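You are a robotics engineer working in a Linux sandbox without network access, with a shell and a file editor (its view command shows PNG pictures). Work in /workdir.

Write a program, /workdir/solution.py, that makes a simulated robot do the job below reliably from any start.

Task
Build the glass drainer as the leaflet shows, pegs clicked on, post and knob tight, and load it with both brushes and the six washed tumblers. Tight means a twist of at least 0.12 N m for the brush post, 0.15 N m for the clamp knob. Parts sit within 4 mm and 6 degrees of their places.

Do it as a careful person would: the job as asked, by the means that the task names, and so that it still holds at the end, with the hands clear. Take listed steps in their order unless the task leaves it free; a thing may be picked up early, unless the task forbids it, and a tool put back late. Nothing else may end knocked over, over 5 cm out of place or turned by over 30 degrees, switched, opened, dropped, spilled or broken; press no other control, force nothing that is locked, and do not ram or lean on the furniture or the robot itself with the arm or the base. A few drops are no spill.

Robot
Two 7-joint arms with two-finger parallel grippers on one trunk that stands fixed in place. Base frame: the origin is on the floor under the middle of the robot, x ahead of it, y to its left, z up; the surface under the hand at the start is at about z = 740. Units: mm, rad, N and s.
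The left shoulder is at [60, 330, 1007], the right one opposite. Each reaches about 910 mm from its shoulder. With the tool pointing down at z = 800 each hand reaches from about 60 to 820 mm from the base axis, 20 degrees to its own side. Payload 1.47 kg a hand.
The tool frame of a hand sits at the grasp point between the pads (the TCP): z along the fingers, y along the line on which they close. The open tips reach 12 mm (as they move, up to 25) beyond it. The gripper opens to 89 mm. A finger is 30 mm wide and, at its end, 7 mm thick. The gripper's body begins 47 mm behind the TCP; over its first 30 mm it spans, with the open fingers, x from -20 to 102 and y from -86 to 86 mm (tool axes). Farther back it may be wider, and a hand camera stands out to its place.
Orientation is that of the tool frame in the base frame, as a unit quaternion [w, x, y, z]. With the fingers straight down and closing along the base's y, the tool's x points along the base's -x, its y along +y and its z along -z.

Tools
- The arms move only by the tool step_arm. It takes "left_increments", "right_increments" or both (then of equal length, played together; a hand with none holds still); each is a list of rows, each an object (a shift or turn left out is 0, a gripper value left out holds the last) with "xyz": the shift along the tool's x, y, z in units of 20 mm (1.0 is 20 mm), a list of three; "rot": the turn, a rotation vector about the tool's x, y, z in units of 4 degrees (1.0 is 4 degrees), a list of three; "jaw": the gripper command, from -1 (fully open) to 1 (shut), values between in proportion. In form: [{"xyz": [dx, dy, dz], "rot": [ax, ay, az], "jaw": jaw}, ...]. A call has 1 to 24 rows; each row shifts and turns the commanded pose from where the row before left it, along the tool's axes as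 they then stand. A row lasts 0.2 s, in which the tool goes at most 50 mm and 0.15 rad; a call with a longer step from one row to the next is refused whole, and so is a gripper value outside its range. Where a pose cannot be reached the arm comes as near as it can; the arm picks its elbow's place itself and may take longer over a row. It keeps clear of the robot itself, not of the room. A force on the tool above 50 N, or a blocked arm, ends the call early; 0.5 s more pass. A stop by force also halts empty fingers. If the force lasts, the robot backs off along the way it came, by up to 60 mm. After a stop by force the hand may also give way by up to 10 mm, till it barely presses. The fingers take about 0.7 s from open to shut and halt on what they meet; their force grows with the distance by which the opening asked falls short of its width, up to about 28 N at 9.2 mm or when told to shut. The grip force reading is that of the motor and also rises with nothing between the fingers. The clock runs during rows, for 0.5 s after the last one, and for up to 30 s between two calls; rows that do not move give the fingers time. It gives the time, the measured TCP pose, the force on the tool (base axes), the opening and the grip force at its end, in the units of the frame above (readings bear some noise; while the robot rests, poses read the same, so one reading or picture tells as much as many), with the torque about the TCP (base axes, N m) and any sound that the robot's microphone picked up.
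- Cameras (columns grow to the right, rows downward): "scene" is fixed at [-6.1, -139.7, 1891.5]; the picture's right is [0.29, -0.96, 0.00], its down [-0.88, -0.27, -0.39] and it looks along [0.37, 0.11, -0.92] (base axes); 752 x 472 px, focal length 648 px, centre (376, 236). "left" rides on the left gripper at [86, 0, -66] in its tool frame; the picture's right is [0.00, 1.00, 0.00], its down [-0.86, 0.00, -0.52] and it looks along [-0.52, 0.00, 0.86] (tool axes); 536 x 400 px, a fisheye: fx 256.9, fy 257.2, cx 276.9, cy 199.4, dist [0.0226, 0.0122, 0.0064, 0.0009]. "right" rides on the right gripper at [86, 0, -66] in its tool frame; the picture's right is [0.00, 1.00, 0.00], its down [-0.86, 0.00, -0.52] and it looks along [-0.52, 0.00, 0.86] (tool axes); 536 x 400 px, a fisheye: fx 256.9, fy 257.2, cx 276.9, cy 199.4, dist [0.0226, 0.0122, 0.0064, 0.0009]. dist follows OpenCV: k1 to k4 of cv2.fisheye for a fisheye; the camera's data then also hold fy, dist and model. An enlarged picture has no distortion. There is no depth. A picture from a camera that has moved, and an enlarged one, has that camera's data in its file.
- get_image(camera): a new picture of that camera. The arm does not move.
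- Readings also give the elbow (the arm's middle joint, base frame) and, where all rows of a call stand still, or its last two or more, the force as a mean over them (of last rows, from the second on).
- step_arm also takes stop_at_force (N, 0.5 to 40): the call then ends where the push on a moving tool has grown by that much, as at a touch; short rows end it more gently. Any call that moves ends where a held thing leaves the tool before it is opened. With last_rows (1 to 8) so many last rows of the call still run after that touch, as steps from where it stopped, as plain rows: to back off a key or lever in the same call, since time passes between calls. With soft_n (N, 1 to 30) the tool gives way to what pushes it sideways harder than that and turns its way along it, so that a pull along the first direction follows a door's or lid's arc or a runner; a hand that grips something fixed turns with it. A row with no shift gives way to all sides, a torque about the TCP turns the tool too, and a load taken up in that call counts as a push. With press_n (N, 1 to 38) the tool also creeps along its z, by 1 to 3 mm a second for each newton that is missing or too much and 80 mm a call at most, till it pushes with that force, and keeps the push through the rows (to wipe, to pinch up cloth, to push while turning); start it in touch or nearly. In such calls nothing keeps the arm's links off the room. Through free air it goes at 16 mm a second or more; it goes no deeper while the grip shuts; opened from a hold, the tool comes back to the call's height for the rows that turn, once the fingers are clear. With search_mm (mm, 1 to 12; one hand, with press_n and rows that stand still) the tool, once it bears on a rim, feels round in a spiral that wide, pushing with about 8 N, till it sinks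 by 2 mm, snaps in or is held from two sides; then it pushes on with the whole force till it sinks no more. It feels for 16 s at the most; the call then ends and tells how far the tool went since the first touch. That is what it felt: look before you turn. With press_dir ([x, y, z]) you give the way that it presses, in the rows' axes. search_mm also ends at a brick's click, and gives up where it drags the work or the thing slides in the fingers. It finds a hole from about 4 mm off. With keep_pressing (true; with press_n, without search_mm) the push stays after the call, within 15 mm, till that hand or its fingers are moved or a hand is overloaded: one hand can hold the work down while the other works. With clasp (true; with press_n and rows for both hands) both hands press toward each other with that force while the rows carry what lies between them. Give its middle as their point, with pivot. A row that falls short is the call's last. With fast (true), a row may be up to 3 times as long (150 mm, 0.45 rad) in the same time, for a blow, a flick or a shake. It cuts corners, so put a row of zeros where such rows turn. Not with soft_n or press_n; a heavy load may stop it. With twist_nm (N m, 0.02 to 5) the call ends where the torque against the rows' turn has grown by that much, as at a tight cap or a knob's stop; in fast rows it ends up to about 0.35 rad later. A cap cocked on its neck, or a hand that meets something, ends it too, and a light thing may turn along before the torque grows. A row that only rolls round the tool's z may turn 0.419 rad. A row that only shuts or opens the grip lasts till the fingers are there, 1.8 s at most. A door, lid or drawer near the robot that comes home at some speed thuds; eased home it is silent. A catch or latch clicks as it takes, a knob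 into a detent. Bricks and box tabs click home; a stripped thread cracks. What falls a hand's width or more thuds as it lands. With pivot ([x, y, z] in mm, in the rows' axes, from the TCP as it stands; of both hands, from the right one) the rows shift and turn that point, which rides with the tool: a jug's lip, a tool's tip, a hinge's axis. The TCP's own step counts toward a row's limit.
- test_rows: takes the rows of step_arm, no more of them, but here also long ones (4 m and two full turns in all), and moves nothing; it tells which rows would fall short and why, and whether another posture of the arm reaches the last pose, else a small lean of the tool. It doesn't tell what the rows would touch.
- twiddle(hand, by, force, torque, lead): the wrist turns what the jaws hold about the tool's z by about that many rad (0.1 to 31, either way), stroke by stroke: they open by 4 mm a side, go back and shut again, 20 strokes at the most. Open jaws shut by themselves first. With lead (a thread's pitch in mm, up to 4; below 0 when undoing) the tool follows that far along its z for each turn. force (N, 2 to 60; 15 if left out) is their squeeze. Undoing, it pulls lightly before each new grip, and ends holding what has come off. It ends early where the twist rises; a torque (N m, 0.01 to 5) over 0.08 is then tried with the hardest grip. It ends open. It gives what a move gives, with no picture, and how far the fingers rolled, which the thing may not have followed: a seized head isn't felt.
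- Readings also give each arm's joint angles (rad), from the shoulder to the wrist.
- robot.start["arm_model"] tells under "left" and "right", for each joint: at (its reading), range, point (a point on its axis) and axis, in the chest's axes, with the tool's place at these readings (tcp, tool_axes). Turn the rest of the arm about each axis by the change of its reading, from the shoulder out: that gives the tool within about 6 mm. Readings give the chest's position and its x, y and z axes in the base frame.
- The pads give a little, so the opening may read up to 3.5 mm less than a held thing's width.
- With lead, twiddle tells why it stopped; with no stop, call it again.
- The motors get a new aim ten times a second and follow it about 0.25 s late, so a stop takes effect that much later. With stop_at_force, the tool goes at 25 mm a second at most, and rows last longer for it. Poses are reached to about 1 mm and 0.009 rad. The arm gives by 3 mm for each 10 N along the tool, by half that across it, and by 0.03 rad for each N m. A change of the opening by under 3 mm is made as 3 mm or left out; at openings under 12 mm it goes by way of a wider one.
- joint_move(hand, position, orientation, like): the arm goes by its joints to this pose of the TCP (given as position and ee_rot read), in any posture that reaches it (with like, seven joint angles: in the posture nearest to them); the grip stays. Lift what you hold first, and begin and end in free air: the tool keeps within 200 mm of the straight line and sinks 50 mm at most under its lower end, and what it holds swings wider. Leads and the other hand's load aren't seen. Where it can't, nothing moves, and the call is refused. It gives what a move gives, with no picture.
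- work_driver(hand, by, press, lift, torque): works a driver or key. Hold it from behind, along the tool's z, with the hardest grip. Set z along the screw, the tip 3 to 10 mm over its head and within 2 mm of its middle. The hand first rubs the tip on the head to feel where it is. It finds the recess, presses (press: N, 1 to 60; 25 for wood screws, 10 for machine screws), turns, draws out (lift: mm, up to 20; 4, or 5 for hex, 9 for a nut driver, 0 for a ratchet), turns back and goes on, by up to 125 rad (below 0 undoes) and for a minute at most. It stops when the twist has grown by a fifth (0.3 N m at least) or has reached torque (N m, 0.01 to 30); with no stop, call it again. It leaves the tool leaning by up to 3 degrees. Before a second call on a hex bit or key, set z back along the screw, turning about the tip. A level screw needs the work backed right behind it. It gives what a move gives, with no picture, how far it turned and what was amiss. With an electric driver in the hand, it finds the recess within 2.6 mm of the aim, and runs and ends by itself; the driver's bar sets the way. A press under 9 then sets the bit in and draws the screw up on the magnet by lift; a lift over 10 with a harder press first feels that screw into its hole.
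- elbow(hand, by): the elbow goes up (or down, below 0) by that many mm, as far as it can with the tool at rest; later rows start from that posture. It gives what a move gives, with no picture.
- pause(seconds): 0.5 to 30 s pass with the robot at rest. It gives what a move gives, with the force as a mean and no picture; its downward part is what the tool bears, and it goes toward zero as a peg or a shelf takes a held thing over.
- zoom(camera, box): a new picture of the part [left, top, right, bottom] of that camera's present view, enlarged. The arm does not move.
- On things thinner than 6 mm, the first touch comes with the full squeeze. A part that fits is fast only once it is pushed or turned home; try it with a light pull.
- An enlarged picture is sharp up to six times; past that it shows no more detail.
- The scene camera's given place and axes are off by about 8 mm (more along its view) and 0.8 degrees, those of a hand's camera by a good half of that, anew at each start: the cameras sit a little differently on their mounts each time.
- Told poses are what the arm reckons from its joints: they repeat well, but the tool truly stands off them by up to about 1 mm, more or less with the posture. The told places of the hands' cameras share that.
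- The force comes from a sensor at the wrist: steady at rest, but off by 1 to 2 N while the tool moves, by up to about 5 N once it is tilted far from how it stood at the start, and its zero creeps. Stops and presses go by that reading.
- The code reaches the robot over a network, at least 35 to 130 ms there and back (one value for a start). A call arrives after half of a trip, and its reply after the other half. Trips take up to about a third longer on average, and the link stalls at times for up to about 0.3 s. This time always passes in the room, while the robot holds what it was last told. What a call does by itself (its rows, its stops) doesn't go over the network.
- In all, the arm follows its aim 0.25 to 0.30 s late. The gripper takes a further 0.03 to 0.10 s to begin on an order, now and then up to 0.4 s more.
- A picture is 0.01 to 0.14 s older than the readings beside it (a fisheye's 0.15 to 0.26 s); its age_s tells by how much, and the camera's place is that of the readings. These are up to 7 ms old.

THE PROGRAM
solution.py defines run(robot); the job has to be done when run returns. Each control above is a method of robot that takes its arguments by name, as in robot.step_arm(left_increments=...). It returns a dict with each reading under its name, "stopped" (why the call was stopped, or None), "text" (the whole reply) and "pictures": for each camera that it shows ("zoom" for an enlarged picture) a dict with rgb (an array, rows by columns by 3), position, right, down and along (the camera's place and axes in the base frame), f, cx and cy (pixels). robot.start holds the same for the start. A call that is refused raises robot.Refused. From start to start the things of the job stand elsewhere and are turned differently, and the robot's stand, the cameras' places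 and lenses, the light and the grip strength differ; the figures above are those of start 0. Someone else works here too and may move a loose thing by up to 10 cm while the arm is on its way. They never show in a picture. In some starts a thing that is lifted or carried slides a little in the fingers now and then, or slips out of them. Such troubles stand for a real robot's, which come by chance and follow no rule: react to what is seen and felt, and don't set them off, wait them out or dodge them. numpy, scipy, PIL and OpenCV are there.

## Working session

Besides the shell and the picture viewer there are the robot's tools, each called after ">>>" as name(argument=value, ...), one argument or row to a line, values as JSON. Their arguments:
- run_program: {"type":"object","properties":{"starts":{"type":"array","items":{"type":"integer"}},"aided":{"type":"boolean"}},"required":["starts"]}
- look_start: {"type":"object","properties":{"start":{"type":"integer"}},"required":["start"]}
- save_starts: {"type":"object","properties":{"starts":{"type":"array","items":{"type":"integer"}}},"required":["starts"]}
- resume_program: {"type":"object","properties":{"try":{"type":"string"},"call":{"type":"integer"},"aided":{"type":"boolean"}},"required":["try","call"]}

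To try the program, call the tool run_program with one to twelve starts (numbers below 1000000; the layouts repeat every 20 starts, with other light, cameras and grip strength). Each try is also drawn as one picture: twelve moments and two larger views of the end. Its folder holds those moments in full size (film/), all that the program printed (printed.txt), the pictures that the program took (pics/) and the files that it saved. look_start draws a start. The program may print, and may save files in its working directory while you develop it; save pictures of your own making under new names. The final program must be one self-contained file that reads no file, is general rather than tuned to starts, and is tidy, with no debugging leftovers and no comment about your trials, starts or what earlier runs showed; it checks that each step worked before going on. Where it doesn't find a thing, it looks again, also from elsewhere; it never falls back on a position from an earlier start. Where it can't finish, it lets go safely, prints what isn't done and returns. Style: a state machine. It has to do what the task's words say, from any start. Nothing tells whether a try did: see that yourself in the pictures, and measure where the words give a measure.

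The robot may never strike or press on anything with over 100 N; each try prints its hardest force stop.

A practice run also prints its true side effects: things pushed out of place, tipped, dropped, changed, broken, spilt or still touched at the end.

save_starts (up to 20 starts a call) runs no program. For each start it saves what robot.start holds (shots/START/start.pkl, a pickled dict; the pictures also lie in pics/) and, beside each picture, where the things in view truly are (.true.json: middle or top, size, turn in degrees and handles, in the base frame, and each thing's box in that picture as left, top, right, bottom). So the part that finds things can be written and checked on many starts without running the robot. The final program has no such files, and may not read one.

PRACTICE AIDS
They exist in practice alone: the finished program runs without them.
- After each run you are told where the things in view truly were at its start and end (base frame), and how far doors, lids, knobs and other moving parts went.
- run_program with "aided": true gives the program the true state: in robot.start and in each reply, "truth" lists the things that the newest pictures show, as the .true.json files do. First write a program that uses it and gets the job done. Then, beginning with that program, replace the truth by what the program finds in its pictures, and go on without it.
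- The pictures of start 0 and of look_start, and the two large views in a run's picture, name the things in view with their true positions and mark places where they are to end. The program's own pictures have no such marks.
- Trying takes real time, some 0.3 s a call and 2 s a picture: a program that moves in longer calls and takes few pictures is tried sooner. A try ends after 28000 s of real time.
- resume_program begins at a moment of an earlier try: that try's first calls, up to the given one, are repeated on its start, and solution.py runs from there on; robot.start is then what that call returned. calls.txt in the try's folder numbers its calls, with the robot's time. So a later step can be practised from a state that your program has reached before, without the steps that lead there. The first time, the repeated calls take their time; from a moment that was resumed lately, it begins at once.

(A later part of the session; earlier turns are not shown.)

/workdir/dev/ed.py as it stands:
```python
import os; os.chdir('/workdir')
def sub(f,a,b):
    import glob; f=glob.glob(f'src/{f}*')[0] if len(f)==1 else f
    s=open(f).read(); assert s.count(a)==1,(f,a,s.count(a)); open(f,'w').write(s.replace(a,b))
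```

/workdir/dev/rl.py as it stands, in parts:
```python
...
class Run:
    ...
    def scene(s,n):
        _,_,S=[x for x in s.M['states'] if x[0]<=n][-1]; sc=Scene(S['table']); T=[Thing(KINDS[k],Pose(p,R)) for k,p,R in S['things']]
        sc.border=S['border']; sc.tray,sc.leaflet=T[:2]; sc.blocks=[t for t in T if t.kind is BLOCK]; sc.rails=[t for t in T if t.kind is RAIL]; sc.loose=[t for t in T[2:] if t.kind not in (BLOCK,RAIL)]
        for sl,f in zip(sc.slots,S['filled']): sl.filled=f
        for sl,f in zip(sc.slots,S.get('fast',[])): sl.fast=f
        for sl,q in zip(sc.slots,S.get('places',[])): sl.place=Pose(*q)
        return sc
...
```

```bash
cd /workdir; cd dev; python - <<'E'
from ed import sub
sub('j','''        missing += [f"{slot.kind.name} (not tight)" for slot in self.scene.slack] + ["plate (askew)"] * self.askew
''','''        missing += [f"{slot.kind.name} (not tight)" for slot in self.scene.slack]
        missing += ["plate (askew)"] if self.askew else []
''')
E
cd ..; grep -n "askew" src/j_job.py; for s in 54 57 59 75 61 69; do echo "--- $s"; grep -E "crack|thud|!!" runs/044_start$s/log.txt | cut -c1-220; done; awk '/== screw/,/== release/' runs/044_start57/log.txt | grep -v "    fit" | cut -c1-170 | head -90
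```

```text
24:        self.puzzled = self.askew = False
43:        missing += ["plate (askew)"] if self.askew else []
355:        """Measures where the plate's holes are. It is askew if the post has turned back; the knob drives that home."""
360:        self.askew, self.gaugings = offset > 4, self.gaugings + 1
--- 54
!! setback the right arm did not get there: stopped in row 19 (right hand): the held thing left the tool; the commanded pose is now the measured one
--- 57
--- 59
--- 75
--- 61
--- 69
== screw #351 t670 real976 post
  #352 t734 twiddle R {'by': np.int64(31), 'lead': np.float64(1.25), 'force': 20, 'torque': 0.06} [ 455.4 -166.8  855.2] w 30.8 F [ 0.3  0.1 -0.1]   fingers rolled: 18.15
  #353 t778 twiddle R {'by': np.int64(31), 'lead': np.float64(1.25), 'force': 20, 'torque': 0.06} [ 454.7 -167.3  854.3] w 30.8 F [ 0.1  0.3 -0.2]  the twist at the  fing
  #354 t778 1 R  [ 454.7 -167.3  854.3] w 34.0 F [ 0.   0.1 -0.2]   
  #355 t780 5 R  [ 454.6 -166.8  925.6] w 34.0 F [ 0.   0.3 -0.2]   
== choose #355 t780 real1166 post
   plan right pitch 0 [ 455.1 -166.6  751.3] -> [ 455.1 -166.6  751.3] slot
== regrip #355 t780 real1166 post
  #356 t782 5 R  [ 454.7 -166.1  925.4] w 42.1 F [-0.1  0.3 -0.2]   
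  #359 t784 1 R  [ 454.8 -166.6  912.7] w 42.1 F [-0.1  0.1  0.2]   
  #360 t787 13 R {'stop_at_force': 4.0} [ 455.3 -167.   851.6] w 42.1 F [0.  0.2 0.1]   
== tighten #360 t787 real1173 post
  #362 t789 1 R  [ 455.4 -167.   851.9] w 19.7 F [ 0.   0.4 -0.1] Mz 0.00  
  #363 t791 3 R  [ 455.4 -166.9  851.9] w 19.7 F [-0.1  0.3 -0.1] Mz 0.08  
  #364 t792 3 R  [ 455.4 -166.9  851.9] w 19.7 F [0.1 0.3 0. ] Mz 0.10  
  #365 t793 3 R  [ 455.4 -167.   851.9] w 19.7 F [0.3 0.  0.2] Mz 0.11  
  #366 t794 3 R  [ 455.4 -167.   851.9] w 19.7 F [-0.1  0.1 -0.1] Mz 0.13  
  #367 t795 3 R  [ 455.4 -167.   851.9] w 19.7 F [0. 0. 0.] Mz 0.17  
  #368 t796 3 R  [ 455.4 -167.   851.8] w 19.7 F [ 0.  -0.1  0.1] Mz 0.17  
  #369 t798 3 R  [ 455.4 -167.   851.8] w 19.7 F [ 0.1 -0.1  0. ] Mz 0.18  
  #370 t799 3 R  [ 455.4 -167.   851.8] w 19.7 F [ 0.  -0.3  0.1] Mz 0.19  
  #371 t800 3 R  [ 455.4 -167.   851.8] w 19.7 F [ 0.  -0.3  0.1] Mz 0.19  
  #372 t801 3 R  [ 455.4 -167.   851.8] w 19.7 F [ 0.  -0.3  0. ] Mz 0.21  
  #373 t802 3 R  [ 455.4 -167.   851.8] w 19.7 F [ 0.  -0.1  0.4] Mz 0.20  
  #374 t803 3 R  [ 455.6 -167.1  851.8] w 19.7 F [ 0.9 -0.3  0.2] Mz 0.29  
  #375 t805 3 R  [ 455.8 -167.1  851.8] w 20.0 F [ 1.3 -0.3  0.5] Mz 0.25  
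  #376 t806 3 R  [ 455.7 -167.1  851.8] w 20.0 F [ 1.1 -2.2  0.2] Mz 0.23  
  #377 t807 3 R  [ 455.6 -167.3  852.1] w 20.0 F [ 1.5 -0.8 -0.1] Mz 0.22  
  #378 t808 3 R  [ 455.2 -167.2  852.1] w 20.0 F [ 2.8 -1.1 -0.1] Mz 0.17  
  #379 t809 3 R  [ 455.1 -167.1  852. ] w 20.0 F [-0.3 -0.3  0.1] Mz 0.19  
  #380 t810 3 R  [ 455.4 -167.2  852. ] w 20.0 F [ 0.9 -0.3  0.1] Mz 0.13  
  #381 t812 3 R  [ 455.2 -167.1  852. ] w 19.7 F [ 0.8 -2.3  0.5] Mz 0.11  
  #382 t813 3 R  [ 454.9 -167.1  852. ] w 19.7 F [-0.5  0.   0.2] Mz 0.10  
  #383 t814 3 R  [ 455.  -167.1  852. ] w 19.7 F [0. 0. 0.] Mz 0.15  
  #384 t815 3 R  [ 454.9 -167.1  852. ] w 19.7 F [-0.1  0.   0. ] Mz 0.17  
  #385 t816 3 R  [ 454.9 -167.1  852. ] w 19.2 F [-0.3 -0.1  0.1] Mz 0.23  
  #386 t817 3 R  [ 454.9 -167.1  852. ] w 19.7 F [-0.1 -0.2  0.2] Mz 0.28  
  #387 t819 3 R  [ 454.9 -167.1  852. ] w 19.7 F [-0.1 -0.4  0.1] Mz 0.34  
  #388 t820 3 R  [ 454.9 -167.1  852. ] w 19.7 F [-0.1 -0.3  0. ] Mz 0.28  
  #389 t821 3 R  [ 454.9 -167.1  852. ] w 19.7 F [ 0.  -0.3 -0.1] Mz 0.27  
  #390 t822 3 R  [ 455.  -167.2  852. ] w 20.0 F [-0.1 -0.5  0.3] Mz 0.28  
  #391 t823 3 R  [ 455.  -167.2  852. ] w 20.0 F [ 0.  -0.2  0. ] Mz 0.25  
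  #392 t824 3 R  [ 455.  -167.2  852. ] w 20.0 F [-0.1 -0.3  0. ] Mz 0.22  
  #393 t826 3 R  [ 455.  -167.3  852. ] w 20.0 F [ 0.1 -0.3 -0.2] Mz 0.20  
  #394 t827 3 R  [ 454.8 -167.   852. ] w 20.0 F [ 0.4 -1.4 -0.4] Mz 0.13  
  #395 t828 3 R  [ 454.7 -167.   852. ] w 20.0 F [-0.2 -0.2  0. ] Mz 0.17  
  #396 t829 3 R  [ 454.7 -166.9  852. ] w 19.7 F [-0.5  0.8  0. ] Mz 0.15  
  #397 t830 3 R  [ 454.9 -167.1  852. ] w 19.7 F [ 0.6 -0.6 -0.1] Mz 0.11  
  #398 t831 3 R  [ 454.8 -166.9  852. ] w 19.7 F [-0.2  0.3  0. ] Mz 0.14  
  #399 t832 3 R  [ 454.8 -167.   852. ] w 19.7 F [0.1 0.2 0. ] Mz 0.18  
  #400 t834 3 R  [ 454.7 -166.8  852. ] w 19.2 F [-0.2  0.3  0.1] Mz 0.26  
  #401 t835 3 R  [ 454.8 -166.8  852. ] w 19.7 F [-0.1 -0.1  0. ] Mz 0.29  
  #402 t836 3 R  [ 454.7 -166.7  852. ] w 19.7 F [-0.3  0.1  0.1] Mz 0.33  
>> post tightened to 0.33 N m
== release #402 t836 real1268 post
== screw #436 t887 real1345 knob
  #437 t950 twiddle R {'by': np.int64(31), 'lead': np.float64(1.25), 'force': 20, 'torque': 0.06} [ 455.  -167.2  898.7] w 47.5 F [ 0.2 -0.1  0. ]   fingers rolled: 17.97
  #438 t1011 twiddle R {'by': np.int64(31), 'lead': np.float64(1.25), 'force': 20, 'torque': 0.06} [ 454.6 -167.   895.7] w 47.5 F [-0.1 -0.2  0.2]   fingers rolled: 15.7
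  #439 t1045 twiddle R {'by': np.int64(31), 'lead': np.float64(1.25), 'force': 20, 'torque': 0.06} [ 454.4 -167.1  895.3] w 47.2 F [-0.1  0.4 -0.1]  the twist at the  fin
  #440 t1046 1 R  [ 454.4 -167.1  895.3] w 47.2 F [0.1 0.2 0. ]   
  #441 t1047 4 R  [ 454.3 -166.8  932.8] w 47.2 F [0.  0.  0.2]   
== choose #441 t1047 real1616 knob
   plan right pitch 0 [ 454.5 -166.5  863.7] -> [ 454.5 -166.5  863.7] slot
== regrip #441 t1047 real1617 knob
  #442 t1050 11 R  [ 454.9 -166.5  932.2] w 54.0 F [-0.1  0.1  0.1]   
  #445 t1052 1 R  [ 454.7 -166.4  919.7] w 54.0 F [0.  0.1 0.1]   
  #446 t1054 6 R {'stop_at_force': 4.0} [ 453.9 -165.8  892.1] w 54.0 F [0.3 0.5 0.3]   
== tighten #446 t1054 real1623 knob
  #448 t1056 1 R  [ 454.2 -166.6  892.6] w 30.8 F [-0.1 -2.4  1.3] Mz 0.00  
  #449 t1058 3 R  [ 454.2 -166.8  892.6] w 30.8 F [ 0.2 -0.7  0.3] Mz 0.18  
  #450 t1059 3 R  [ 454.2 -166.8  892.6] w 30.8 F [0.4 0.3 0.2] Mz 0.16  
  #451 t1060 3 R  [ 454.3 -166.8  892.6] w 30.8 F [0.5 0.4 0.2] Mz 0.18  
  #452 t1061 3 R  [ 454.2 -166.7  892.5] w 30.8 F [ 0.6 -0.5  0.3] Mz 0.40  
  #453 t1062 3 R  [ 454.1 -166.7  892.6] w 30.8 F [0.7 0.1 0.6] Mz 0.43  
>> knob tightened to 0.40 N m
== release #453 t1062 real1644 knob
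```

View /workdir/runs/044_start75/film.png

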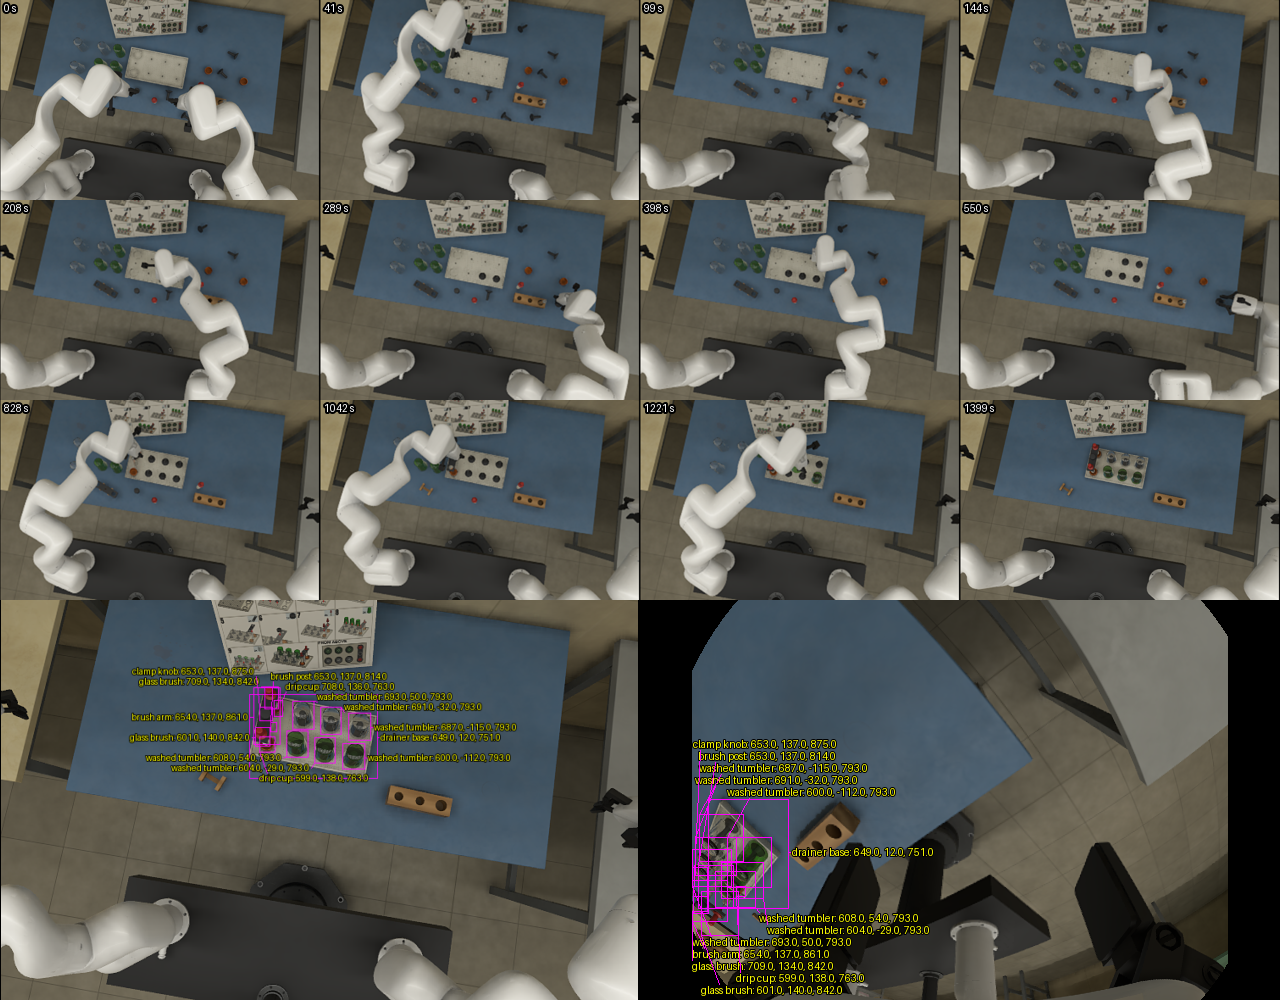

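```bash
cd /workdir; cat src/a_geometry.py src/b_motion.py
```

```text
"""Builds the glass drainer as its leaflet shows, and loads it with the brushes and the tumblers.

The hand cameras survey the table. A thing is spotted by its colour and located by laying its outline on the pictures'
edges. A state machine (Job, at the end of the file) then fills the drainer's slots in the leaflet's order: it looks
again before each pick, measures how the part lies in the fingers, feels it into its slot and checks the outcome. After
a setback it surveys the table afresh. Lengths are in mm and angles in rad, unless said otherwise.
"""

import copy
import math
from collections import Counter
from functools import cached_property, lru_cache
from itertools import accumulate, islice

import cv2
import numpy as np
from scipy import fft, ndimage
from scipy.spatial.distance import cdist
from scipy.spatial.transform import Rotation

DEG = np.pi / 180
X, Y, Z = np.eye(3)


# --------------------------------------------------------------------------- geometry

def unit(v):
    v = np.asarray(v, float)
    return v / np.maximum(np.linalg.norm(v, axis=-1, keepdims=True), 1e-12)


def norm(v):
    return float(np.sqrt(np.vdot(v, v)))


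def turn(vector):
    x, y, z = map(float, vector)
    angle = max(math.hypot(x, y, z), 1e-9)
    a, b, c = math.sin(angle) / angle, (1 - math.cos(angle)) / angle ** 2, math.cos(angle)
    return np.array([[c + b * x * x, b * x * y - a * z, b * x * z + a * y],
                     [b * x * y + a * z, c + b * y * y, b * y * z - a * x],
                     [b * x * z - a * y, b * y * z + a * x, c + b * z * z]])


def turn_vector(matrix):
    return cv2.Rodrigues(matrix)[0][:, 0]


def cross(a, b):
    return a[..., [1, 2, 0]] * b[..., [2, 0, 1]] - a[..., [2, 0, 1]] * b[..., [1, 2, 0]]


def swing(a, b):
    """The shortest rotation vector that takes direction a to direction b."""
    axis = cross(a, b)
    if norm(axis) < 1e-9 and a @ b < 0:
        return np.pi * unit(cross(a, X if abs(a[0]) < 0.9 else Y))
    return unit(axis) * np.arctan2(norm(axis), a @ b)


def heading(angle):
    return np.array([np.cos(angle), np.sin(angle), 0.0])


def bearing(v):
    return np.arctan2(v[1], v[0])


def wrap(angle):
    return (angle + np.pi) % (2 * np.pi) - np.pi


def flat(v):
    return np.array([v[0], v[1], 0.0])


def level(v, z):
    return np.array([v[0], v[1], z])


def downward(side, pitch=0.0):
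    """Tool axes with the camera on the side of that bearing; pitch swings the fingers toward the camera's side."""
    return turn(Z * side) @ np.diag([1.0, -1.0, -1.0]) @ turn(Y * pitch)


class Pose:
    def __init__(self, p=(0, 0, 0), R=np.eye(3)):
        self.p, self.R = np.array(p, float), np.array(R, float)

    def __matmul__(self, other):
        return Pose(self.p + self.R @ other.p, self.R @ other.R)

    def __call__(self, points):
        return np.asarray(points, float) @ self.R.T + self.p

    def inverse(self):
        return Pose(-self.R.T @ self.p, self.R.T)

    def shifted(self, v):
        return Pose(self.p + v, self.R)

    def at_height(self, z):
        return Pose(level(self.p, z), self.R)

    @property
    def axis(self):
        return self.R[:, 2]


# --------------------------------------------------------------------------- arms

ROW_MM, ROW_RAD, ROWS_PER_CALL = 46.0, 0.14, 24
FULL_OPENING = 89.0


class Setback(Exception):
    """A step did not work out; the state machine looks again and retries."""


class Chain:
    """Kinematics of one arm, used to foresee what it can reach."""

    def __init__(self, model, chest):
        self.zero = np.array(model["at"])
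        self.points = chest(model["point"])
        self.axes = unit(model["axis"]) @ chest.R.T
        self.tool = chest @ Pose(model["tcp"], np.array(model["tool_axes"]).T)
        self.low, self.high = np.array(model["range"]).T
        self.roll_sense = np.sign(self.axes[6] @ self.tool.axis)
        self.twists = np.zeros((7, 4, 4))
        self.twists[:, :3, :3] = cross(np.eye(3), self.axes[:, None])
        self.twists[:, :3, 3] = cross(self.points, self.axes)

    def forward(self, joints):
        """The tool's pose, and a point and the direction of each joint's axis."""
        angles = (joints - self.zero)[:, None, None]
        steps = np.eye(4) + np.sin(angles) * self.twists + (1 - np.cos(angles)) * (self.twists @ self.twists)
        frames = np.array(list(accumulate(steps, np.matmul)))
        R, t = frames[:, :3, :3], frames[:, :3, 3]
        points, axes = (np.einsum("nij,nj->ni", R, vectors) for vectors in (self.points, self.axes))
        return Pose(t[6], R[6]) @ self.tool, points + t, axes

    def solve(self, joints, goal, rounds=6):
        """Least joint motion toward the goal; returns the joints and how far short they stay (mm)."""
        for i in range(rounds + 1):
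            pose, points, axes = self.forward(joints)
            error = np.concatenate([(goal.p - pose.p) / 300, turn_vector(goal.R @ pose.R.T)])
            if i == rounds or norm(error) < 1e-3:
                break
            J = np.vstack([cross(axes, pose.p - points).T / 300, axes.T])
            step = J.T @ np.linalg.solve(J @ J.T + 2e-4 * np.eye(6), error)
            joints = joints + step * min(1.0, 0.6 / np.abs(step).max())
        return joints, 300 * norm(error)

    def slack(self, joints):
        """How far (rad) the posture is from a joint's end and from the stretched arm."""
        return min((joints - self.low).min(), (self.high - joints).min(), joints[3] - 0.45)

    def follow(self, joints, poses):
        """The joints along a path and the least slack on it (below 0: not feasible)."""
        track, least = [], np.inf
        for pose in poses:
            joints, short = self.solve(joints, pose)
            track.append(joints)
            least = min(least, self.slack(joints) if short < 2 else -1.0)
        return track, least

    def spheres(self, joints):
        """Upper arm, forearm and wrist as centres and radii."""
        shoulder, _, elbow, _, wrist, _, flange = self.forward(joints)[1]
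        centres = np.vstack([np.linspace(shoulder, elbow, 4), np.linspace(elbow, wrist, 7)[1:], (wrist + flange) / 2])
        return centres, np.r_[np.full(9, 60.0), 72, 55]


def line(start, goal, winding=0, step=ROW_MM, turn_step=ROW_RAD, ease=True):
    """Poses along a straight move; winding adds whole turns about the tool's own axis."""
    tilt = swing(start.axis, goal.axis)
    rest = (turn(tilt) @ start.R).T @ goal.R
    roll = np.arctan2(rest[1, 0], rest[0, 0]) + 2 * np.pi * winding
    length = max(norm(goal.p - start.p) / step, np.hypot(norm(tilt), roll) / turn_step)
    weights = np.ones(max(1, int(np.ceil(length))))
    if ease and length > 0.5:
        weights = np.r_[0.4, np.ones(max(1, int(np.ceil(length - 1.1)))), 0.5, 0.2]
    return [Pose(start.p + t * (goal.p - start.p), turn(t * tilt) @ start.R @ turn(t * roll * Z))
            for t in np.cumsum(weights) / weights.sum()]


def rows_along(start, poses):
    rows = []
    for pose in poses:
        step = start.inverse() @ pose
        rows.append({"xyz": (step.p / 20).tolist(), "rot": (turn_vector(step.R) / (4 * DEG)).tolist()})
        start = pose
    return rows


def jaw_for(opening):
    return float(np.clip(1 - 2 * opening / FULL_OPENING, -1, 1))


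class Link:
    """The line to the robot; keeps the newest readings and counts the snaps that were heard."""

    def __init__(self, robot):
        self.robot, self.readings, self.moved, self.snaps = robot, robot.start, True, 0

    def call(self, name, **arguments):
        try:
            reply = getattr(self.robot, name)(**arguments)
        except self.robot.Refused as refusal:
            raise Setback(f"{name} was refused: {refusal}")
        if "left_position" in reply:
            self.readings, self.moved = reply, name != "pause"
        self.snaps += "snap" in reply["text"]
        return reply

    def settle(self):
        if self.moved:
            self.call("pause", seconds=0.7)


class Arm:
    def __init__(self, link, name):
        start = link.robot.start
        self.link, self.name = link, name
        self.side = 1 if name == "left" else -1
        self.chain = Chain(start["arm_model"][name], Pose(start["chest position"], np.array(start["chest axes"]).T))
        self.shoulder = self.chain.points[0]
        self.aim = self.pose

    def reading(self, key):
        return np.array(self.link.readings[f"{self.name}_{key}"], float)

    @property
    def pose(self):
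        w, x, y, z = self.reading("ee_rot")
        return Pose(self.reading("position"), Rotation.from_quat([x, y, z, w]).as_matrix())

    @property
    def joints(self):
        return self.reading("joint angles")

    @property
    def opening(self):
        return float(self.reading("width"))

    def posture(self, pose):
        """Elbow-up joints for a pose and their slack."""
        out = flat(pose.p - 200 * pose.axis - self.shoulder)
        roll = wrap(bearing(pose.R[:, 1]) + np.pi / 2 - bearing(out))
        seed = np.array([-self.side * bearing(out), (norm(out) - 400) / 330, 0, 1.9, 0, 1.2, self.side * roll])
        joints, short = self.chain.solve(seed, pose, rounds=14)
        joints[6] = wrap(joints[6])
        return joints, self.chain.slack(joints) if short < 2 else -short

    def twist(self, joints, pose):
        """How far (rad) a joint has strayed from the elbow-up posture."""
        return np.abs(wrap(joints - self.posture(pose)[0])).max()

    def route(self, start, joints, goal, **pace):
        """The straight move to the goal, wound the way the wrist can go: poses, joints and slack."""
        poses = line(start, goal, **pace)
        track, slack = self.chain.follow(joints, poses)
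        if abs(track[-1][6]) > np.pi:
            poses = line(start, goal, -int(np.sign(track[-1][6] * self.chain.roll_sense)), **pace)
            track, slack = self.chain.follow(joints, poses)
        return poses, track, slack

    def play(self, poses, opening=None, still=0, **options):
        return play_together(self.link, {self: poses}, {self: opening}, still, **options)

    def go(self, poses, opening=None):
        """Plays a path through free air."""
        reply = self.play(poses, opening)
        if ended_early(reply):
            raise Setback(f"the {self.name} arm did not get there: {reply['stopped'] or 'out of reach'}")

    def move(self, goal, opening=None, step=ROW_MM):
        self.go(line(self.aim, goal, step=step), opening)

    def feel_down(self, drop, force=4.0, step=4.0):
        """Sinks slowly until it meets something; returns how much of the way is left."""
        goal = self.aim.shifted(-drop * Z)
        self.play(line(self.aim, goal, step=step, ease=False), stop_at_force=force)
        return self.pose.p[2] - goal.p[2]

    def press_down(self, force, rows, aside=0 * Z):
        self.play([self.aim.shifted(aside)], still=rows - 1, press_n=force, press_dir=(self.aim.R.T @ -Z).tolist())

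    def grip(self, opening):
        self.link.call("step_arm", **{self.name + "_increments": [{"jaw": jaw_for(opening)}]})
        return self.opening

    def unwind(self, pose):
        """Go by the joints to the elbow-up posture."""
        x, y, z, w = Rotation.from_matrix(pose.R).as_quat()
        self.link.call("joint_move", hand=self.name, position=pose.p.tolist(), orientation=[w, x, y, z],
                       like=self.posture(pose)[0].tolist())
        self.aim = pose if norm(self.pose.p - pose.p) < 2 else self.pose


def ended_early(reply):
    return bool(reply["stopped"]) or "out of reach" in reply["text"]


def play_together(link, paths, openings=None, still=0, **options):
    """Plays the arms' paths at once; ends at the first call that is stopped or falls short."""
    count = max(len(poses) for poses in paths.values()) + still
    paths = {arm: poses + [poses[-1] if poses else arm.aim] * (count - len(poses)) for arm, poses in paths.items()}
    for first in range(0, count, ROWS_PER_CALL):
        arguments = {}
        for arm, poses in paths.items():
            part = poses[first:first + ROWS_PER_CALL]
            rows = rows_along(arm.aim, part)
            if openings and openings.get(arm) is not None:
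                rows[0]["jaw"] = jaw_for(openings[arm])
            arguments[arm.name + "_increments"] = rows
        reply = link.call("step_arm", **arguments, **options)
        ended = ended_early(reply)
        for arm, poses in paths.items():
            arm.aim = arm.pose if ended or "press_n" in options else poses[first:first + ROWS_PER_CALL][-1]
        if ended:
            break
    return reply
```

```bash
cd /workdir; cat src/g_scene.py src/f_calibration.py
```

```text
# --------------------------------------------------------------------------- what stands on the table

TABLE_LOW, TABLE_HIGH = (130, -700), (1060, 700)
POST_SHOULDER = THREAD + 105.5 * Z
HOLES = [Pose([x, 0, PLATE.shape.length - 84]) for x, _ in PLATE.shape.holes]
ON_TRAY = (1.5, 1.5, 0.5, 0.01, 0.01, 0.4)
SURE = 0.55


class Slot:
    """A place in the drainer.

    The part goes down into it by depth. It has found the slot if it bears no higher than catch, and has just missed it
    if it bears no higher than lip. A filled slot is fast if its part is clicked on or clamped, and doubted if its part
    was not seen there.
    """

    def __init__(self, kind, place, depth, catch, lip):
        self.kind, self.place, self.depth, self.catch, self.lip = kind, place, depth, catch, lip
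        self.filled = self.fast = self.doubted = False


def leaflet_steps():
    """The slots in the tray's frame, in the order of the leaflet."""
    plate = Pose(POST_SHOULDER, turn(np.pi / 2 * Z))
    return ([Slot(PEG, Pose(stud), 13, 11, 20) for stud in STUDS]
            + [Slot(CUP, Pose(ring), 4, 3.2, 10) for ring in RINGS]
            + [Slot(POST, Pose(THREAD), 15, 11, 22), Slot(PLATE, plate, 20, 6, 26),
               Slot(KNOB, Pose(POST_SHOULDER + PLATE.shape.length * Z), 13, 11.5, 20)]
            + [Slot(BRUSH, plate @ hole, 84, 8, 90) for hole in HOLES]
            + [Slot(GREEN if stud[1] > 0 else CLEAR, Pose(stud), 57, 6, 14) for stud in STUDS])


def half_turned(pose):
    return pose @ Pose(R=turn(np.pi * Z))


def ring_support(tray, pictures):
    outline = joined(*[circle(level(ring, 14), radius) for ring in RINGS for radius in (25.7, 22.7)])
    return sum(Sight(picture, lambda x: picture.camera.inverse() @ tray, lambda eye: outline, None,
                     picture.hidden).support(None) for picture in pictures)


def stands_on(thing, other):
    if {thing.kind.shape, other.kind.shape} == {TUMBLER_SHAPE, PEG_SHAPE} and thing.upright and other.upright:
        return False
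    return other.distance(level(thing.middle, other.pose.p[2]) + np.outer(np.arange(-20, 130, 4), Z)).min() < 3


def candidates_in(chart, wanted, freedom):
    things = [thing for kind, count in wanted.items() if count for rest in kind.rests
              for thing in chart.candidates(kind, rest, count + 3) if thing.score > 0.25]
    for thing in things:
        error = 12 if thing.kind is PLATE else 8
        thing.pose, thing.support = fit_pose(thing.kind, thing.pose, chart.pictures, error, freedom)
    return things


def sift(candidates, wanted, known):
    """The best candidates that do not stand in one another; wanted gives the number for each kind."""
    found = []
    for thing in sorted(candidates, key=lambda thing: -thing.score * thing.support):
        if (thing.support > 0.3 and thing.score * thing.support > 0.16
                and sum(other.kind is thing.kind for other in found) < wanted[thing.kind]
                and not any(stands_on(thing, other) or stands_on(other, thing) for other in known + found)):
            found.append(thing)
    return found


class Scene:
    """What is known of the table, the drainer and the loose parts; phantoms are finds that a close look has refuted."""

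    def __init__(self, table):
        self.table, self.border = table, None
        self.tray = self.leaflet = None
        self.blocks, self.rails, self.loose, self.phantoms = [], [], [], []
        self.slots = leaflet_steps()

    def seat(self, slot):
        return self.tray.pose @ slot.place

    @property
    def fitted(self):
        return [Thing(slot.kind, self.seat(slot)) for slot in self.slots if slot.filled]

    @property
    def next_slot(self):
        return next((slot for slot in self.slots if not slot.filled), None)

    @property
    def slack(self):
        """The slots whose parts are screwed on but not tight."""
        return [slot for slot in self.slots_for(POST, KNOB) if slot.filled and not slot.fast]

    @property
    def wanted(self):
        return Counter(slot.kind for slot in self.slots if not slot.filled)

    @property
    def tidy(self):
        """Whether all the parts that are still wanted have been found, and well away from the tray."""
        return sum(not self.by_tray(thing) for thing in self.loose) == sum(self.wanted.values())

    def slots_for(self, *kinds):
        return [slot for slot in self.slots if slot.kind in kinds]

    @property
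    def things(self):
        return [*filter(None, (self.tray, self.leaflet)), *self.blocks, *self.rails, *self.loose, *self.fitted]

    def obstacles(self, slot):
        """The loose things that take up some of the slot's room."""
        part = Thing(slot.kind, self.seat(slot))
        return [thing for thing in self.loose if part.distance(thing.skin).min() < 1]

    def inset(self, points):
        """How far within the table's border the points lie."""
        inward = unit(cross(Z, np.roll(self.border, -1, axis=0) - self.border))
        return (points @ inward.T - (self.border * inward).sum(1)).min(-1)

    def ground(self, point):
        return self.table + FLOOR * (self.tray.kind.shape.covers(self.tray.pose.inverse()(point)))

    def settled(self, kind, pose):
        """The thing as it comes to rest on the table when it is let go in this pose."""
        side = bearing(pose.R[:, 0] if kind is PLATE else pose.axis)
        rest = kind.rests[0 if pose.axis[2] > 0.8 else -1]
        return Thing(kind, Pose(level(pose.p, self.table), turn(side * Z)) @ rest)

    def spot_tray(self, pictures):
        found = Chart(pictures, self.table, TABLE_LOW, TABLE_HIGH, 8).candidates(TRAY, Pose(), 1)
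        if not found:
            raise Setback("the tray is not in sight")
        return found[0].pose

    def adopt_tray(self, pose, pictures):
        """Takes the tray's pose, with its x toward the end that has the rings."""
        self.tray = Thing(TRAY, max(pose, half_turned(pose), key=lambda end: ring_support(end, pictures)))
        self.table = pose.p[2]

    def track_tray(self, pictures, errors=(3, 15)):
        """Brings the tray's pose up to date; tells whether it was seen near its last place."""
        fast = [slot for slot in self.slots_for(PEG, PLATE) if slot.fast]
        rims = [picture.without(self.fitted + self.loose) for picture in pictures]
        others = [Thing(slot.kind, self.seat(slot)) for slot in self.slots if slot.filled and slot not in fast]
        views = [picture.without(others) for picture in pictures]
        riders = [(slot.kind, slot.place, view) for slot in fast for view in views]
        for error in errors:
            pose, support = fit_pose(TRAY, self.tray.pose.at_height(self.table), rims, error, ON_TRAY, riders=riders)
            if support > 0.6:
                self.tray.pose = pose
                return True
        return False

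    def refind_tray(self, pictures):
        if not self.track_tray(pictures):
            pose = self.spot_tray(pictures)
            self.tray.pose = max(pose, half_turned(pose), key=lambda end: end.R[:, 0] @ self.tray.pose.R[:, 0])
            if not self.track_tray(pictures, (20,)):
                raise Setback("the tray's outline is not to be made out")

    def find_leaflet(self, pictures):
        chart = Chart(pictures, self.table, TABLE_LOW, TABLE_HIGH, 8)
        self.border = chart.table_border()
        covered = chart.votes("table", 0) < 0.1
        chart.allowed = covered & (self.inset(chart.cells) > 0) & (self.tray.distance(chart.cells) > 10)
        found = chart.candidates(LEAFLET, Pose(), 3)
        for thing in found:
            facing = thing.pose if thing.pose.R[:, 1] @ thing.pose.p > 0 else half_turned(thing.pose)
            thing.pose, thing.support = fit_pose(LEAFLET, facing, pictures, 20)
        if not any(thing.support > 0.4 for thing in found):
            raise Setback("the leaflet is not in sight")
        self.leaflet = max(found, key=lambda thing: thing.support)

    def open_ground(self, points):
        """Whether the points lie on the table and not under or behind the leaflet."""
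        local = self.leaflet.pose.inverse()(points)
        return (self.inset(points) > 0) & ((np.abs(local[..., 0]) > Tent.HALF[0]) | (local[..., 1] < Tent.FRONT[1]))

    def search(self, pictures, wanted, known, low=TABLE_LOW, high=TABLE_HIGH, step=4):
        """Finds loose things on the table and then, as far as their colour sets them off, on the tray's floor."""
        pictures, found = [picture.without([self.leaflet] + known) for picture in pictures], []
        for rise in (0, FLOOR):
            chart = Chart(pictures, self.table + rise, low, high, step)
            chart.allowed = self.open_ground(chart.cells) & (self.ground(chart.cells) == self.table + rise)
            missing = {kind: count - sum(thing.kind is kind for thing in found) for kind, count in wanted.items()
                       if not rise or kind not in (BLOCK, POST, CLEAR)}
            candidates = list(filter(self.credible, candidates_in(chart, missing, ASKEW if rise else ON_TOP)))
            blocks = sift([thing for thing in candidates if thing.kind is BLOCK], missing, known)
            posts = self.posts_in(blocks, pictures) if missing.get(POST) else []
            missing[POST] = missing.get(POST, 0) - len(posts)
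            found += blocks + posts + sift([thing for thing in candidates if thing.kind is not BLOCK], missing,
                                           known + found + blocks)
        return found

    def by_tray(self, thing):
        return self.tray.distance(level(thing.middle, self.table)) < 30

    def credible(self, thing):
        refuted = any(other.kind is thing.kind and norm(other.middle - thing.middle) < 15 for other in self.phantoms)
        return not refuted and (thing.support > SURE or not self.by_tray(thing))

    def strays(self, pictures, found):
        """Parts that have fallen on the drainer: into the next slot, or anywhere to hang or lean in any way."""
        slot = self.next_slot
        pose, support = fit_pose(slot.kind, self.seat(slot).shifted(slot.catch / 2 * Z), pictures, 4, ASKEW)
        in_slot = support > SURE and norm(flat(pose.p - self.seat(slot).p)) < 4
        strays = [Thing(slot.kind, pose, 1.0, support)] if in_slot else []
        spots = self.tray.pose(np.mgrid[-184:185:8, -104:105:8, FLOOR:FLOOR + 1].reshape(3, -1).T)
        walls = [(RIM, rectangle(*2 * TRAY.shape.half[:2] - 7, 0, 30))]
        walls += [(RING, circle(flat(ring), 24.2, 12)) for ring in RINGS]
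        rims = [Thing(piece, self.tray.pose @ Pose(point, turn(bearing(tangent) * Z)))
                for piece, wall in walls for point, tangent in zip(*wall)]
        for kind in (self.wanted - Counter(thing.kind for thing in found) | Counter([slot.kind])).elements():
            if isinstance(kind.shape, Solid):
                known = self.fitted + found + strays
                stray = trawl(kind, [picture.without(known + rims, 2) for picture in pictures], spots)
                strays += [stray] if stray.support > SURE else []
        return list(filter(self.credible, strays))

    def posts_in(self, blocks, pictures):
        fits = [fit_pose(POST, block.pose @ Pose([x, 0, 5.6]), pictures, 3) for block in blocks for x in (-60, 0, 60)]
        posts = [Thing(POST, pose, 1.0, support) for pose, support in fits if support > 0.42]
        return sorted(filter(self.credible, posts), key=lambda post: -post.support)[:1]

    def take_stock(self, pictures, close=()):
        """Finds afresh all that is not yet in the drainer; close are pictures of the drainer from nearby."""
        if not self.leaflet:
            self.find_leaflet(pictures)
        doubted = [slot for slot in self.slots if slot.doubted]
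        for slot in doubted:
            slot.filled = False
        found = self.search([*pictures, *close], {BLOCK: 1, **self.wanted}, self.fitted)
        self.blocks = [thing for thing in found if thing.kind is BLOCK] or self.blocks
        self.loose = [thing for thing in found if thing.kind is not BLOCK]
        if close and self.next_slot:
            self.loose = sift(self.loose + self.strays([*close, *pictures[2:4]], found), self.wanted, [])
        for slot in doubted:
            seat = self.seat(slot).p
            seated = [thing for thing in self.loose if thing.kind is slot.kind and norm(thing.pose.p - seat) < 4]
            self.loose = [thing for thing in self.loose if thing not in seated]
            slot.filled = bool(seated) or sum(thing.kind is slot.kind for thing in self.loose) < self.wanted[slot.kind]
            slot.doubted = slot.filled and not seated
        for thing in self.loose:
            self.note_rails(thing)

    def note_rails(self, thing):
        if thing.kind is PLATE and thing.pose.p[2] > self.ground(thing.pose.p) + 6:
            self.rails = [Thing(RAIL, thing.pose @ Pose(x * X)) for x in (-27.5, 27.5)]

    def note_plate(self, pose):
        """The plate is clamped in this pose; the brushes go where its holes really are."""
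        plate, *brushes = self.slots_for(PLATE, BRUSH)
        plate.place, plate.fast = self.tray.pose.inverse() @ pose, True
        for slot, hole in zip(brushes, HOLES):
            slot.place = plate.place @ hole


# --------------------------------------------------------------------------- calibration

def finger_sight(picture, mount):
    outline = finger_outline(picture.opening)
    return Sight(picture, lambda x: mount(x).inverse(), lambda eye: outline, DARK)


def rough_mount(pictures):
    """The camera's shift on the hand that puts the fingers' outline on the most edges."""
    span = np.arange(-16, 16.1, 1.0)
    shifts = np.stack(np.meshgrid(span, span, 1.25 * span[::2], indexing="ij"), -1).reshape(-1, 3)
    score = np.zeros(len(shifts))
    for picture in pictures:
        told = picture.eye.told
        points, _, normals = finger_sight(picture, lambda x: told).trace(None, 0)
        pixels = picture.project(told.inverse()(points) - shifts[:, None])
        shade = np.log(picture.rgb.mean(2) + 5)
        contrast = sample(shade, pixels + 3 * normals) - sample(shade, pixels - 3 * normals)
        score += np.clip(contrast, -0.6, 0.6).sum(1)
    return told.R @ shifts[np.argmax(score)]


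def calibrate(pictures, tray):
    """Finds how one camera sits from its pictures of the fingers and the tray; returns the tray's pose and the fit."""
    eye = pictures[0].eye

    def tray_at(x):
        return Pose(tray.p + x[6:9], turn(x[9] * DEG * Z) @ tray.R)

    fingers = [finger_sight(picture, eye.corrected) for picture in pictures]
    rims = [Sight(picture, lambda x, tool=picture.tool: (tool @ eye.corrected(x)).inverse() @ tray_at(x),
                  TRAY.shape.outline, BRIGHT) for picture in pictures]
    spread = [8, 8, 8, 0.7, 0.7, 0.7, 30, 30, 30, 10]
    x = fit(np.r_[rough_mount(pictures), np.zeros(7)], fingers, (5, 3), [8, 8, 8] + [0.02] * 7)
    x = fit(x, rims, (24, 16, 10), [0.01] * 3 + [0.3] * 3 + spread[6:])
    x = fit(x, fingers + rims, (8, 5, 3, 2.5), spread, np.zeros(10))
    eye.mount = eye.corrected(x)
    return tray_at(x), min(np.mean([sight.support(x) for sight in sights]) for sights in (fingers, rims))
```

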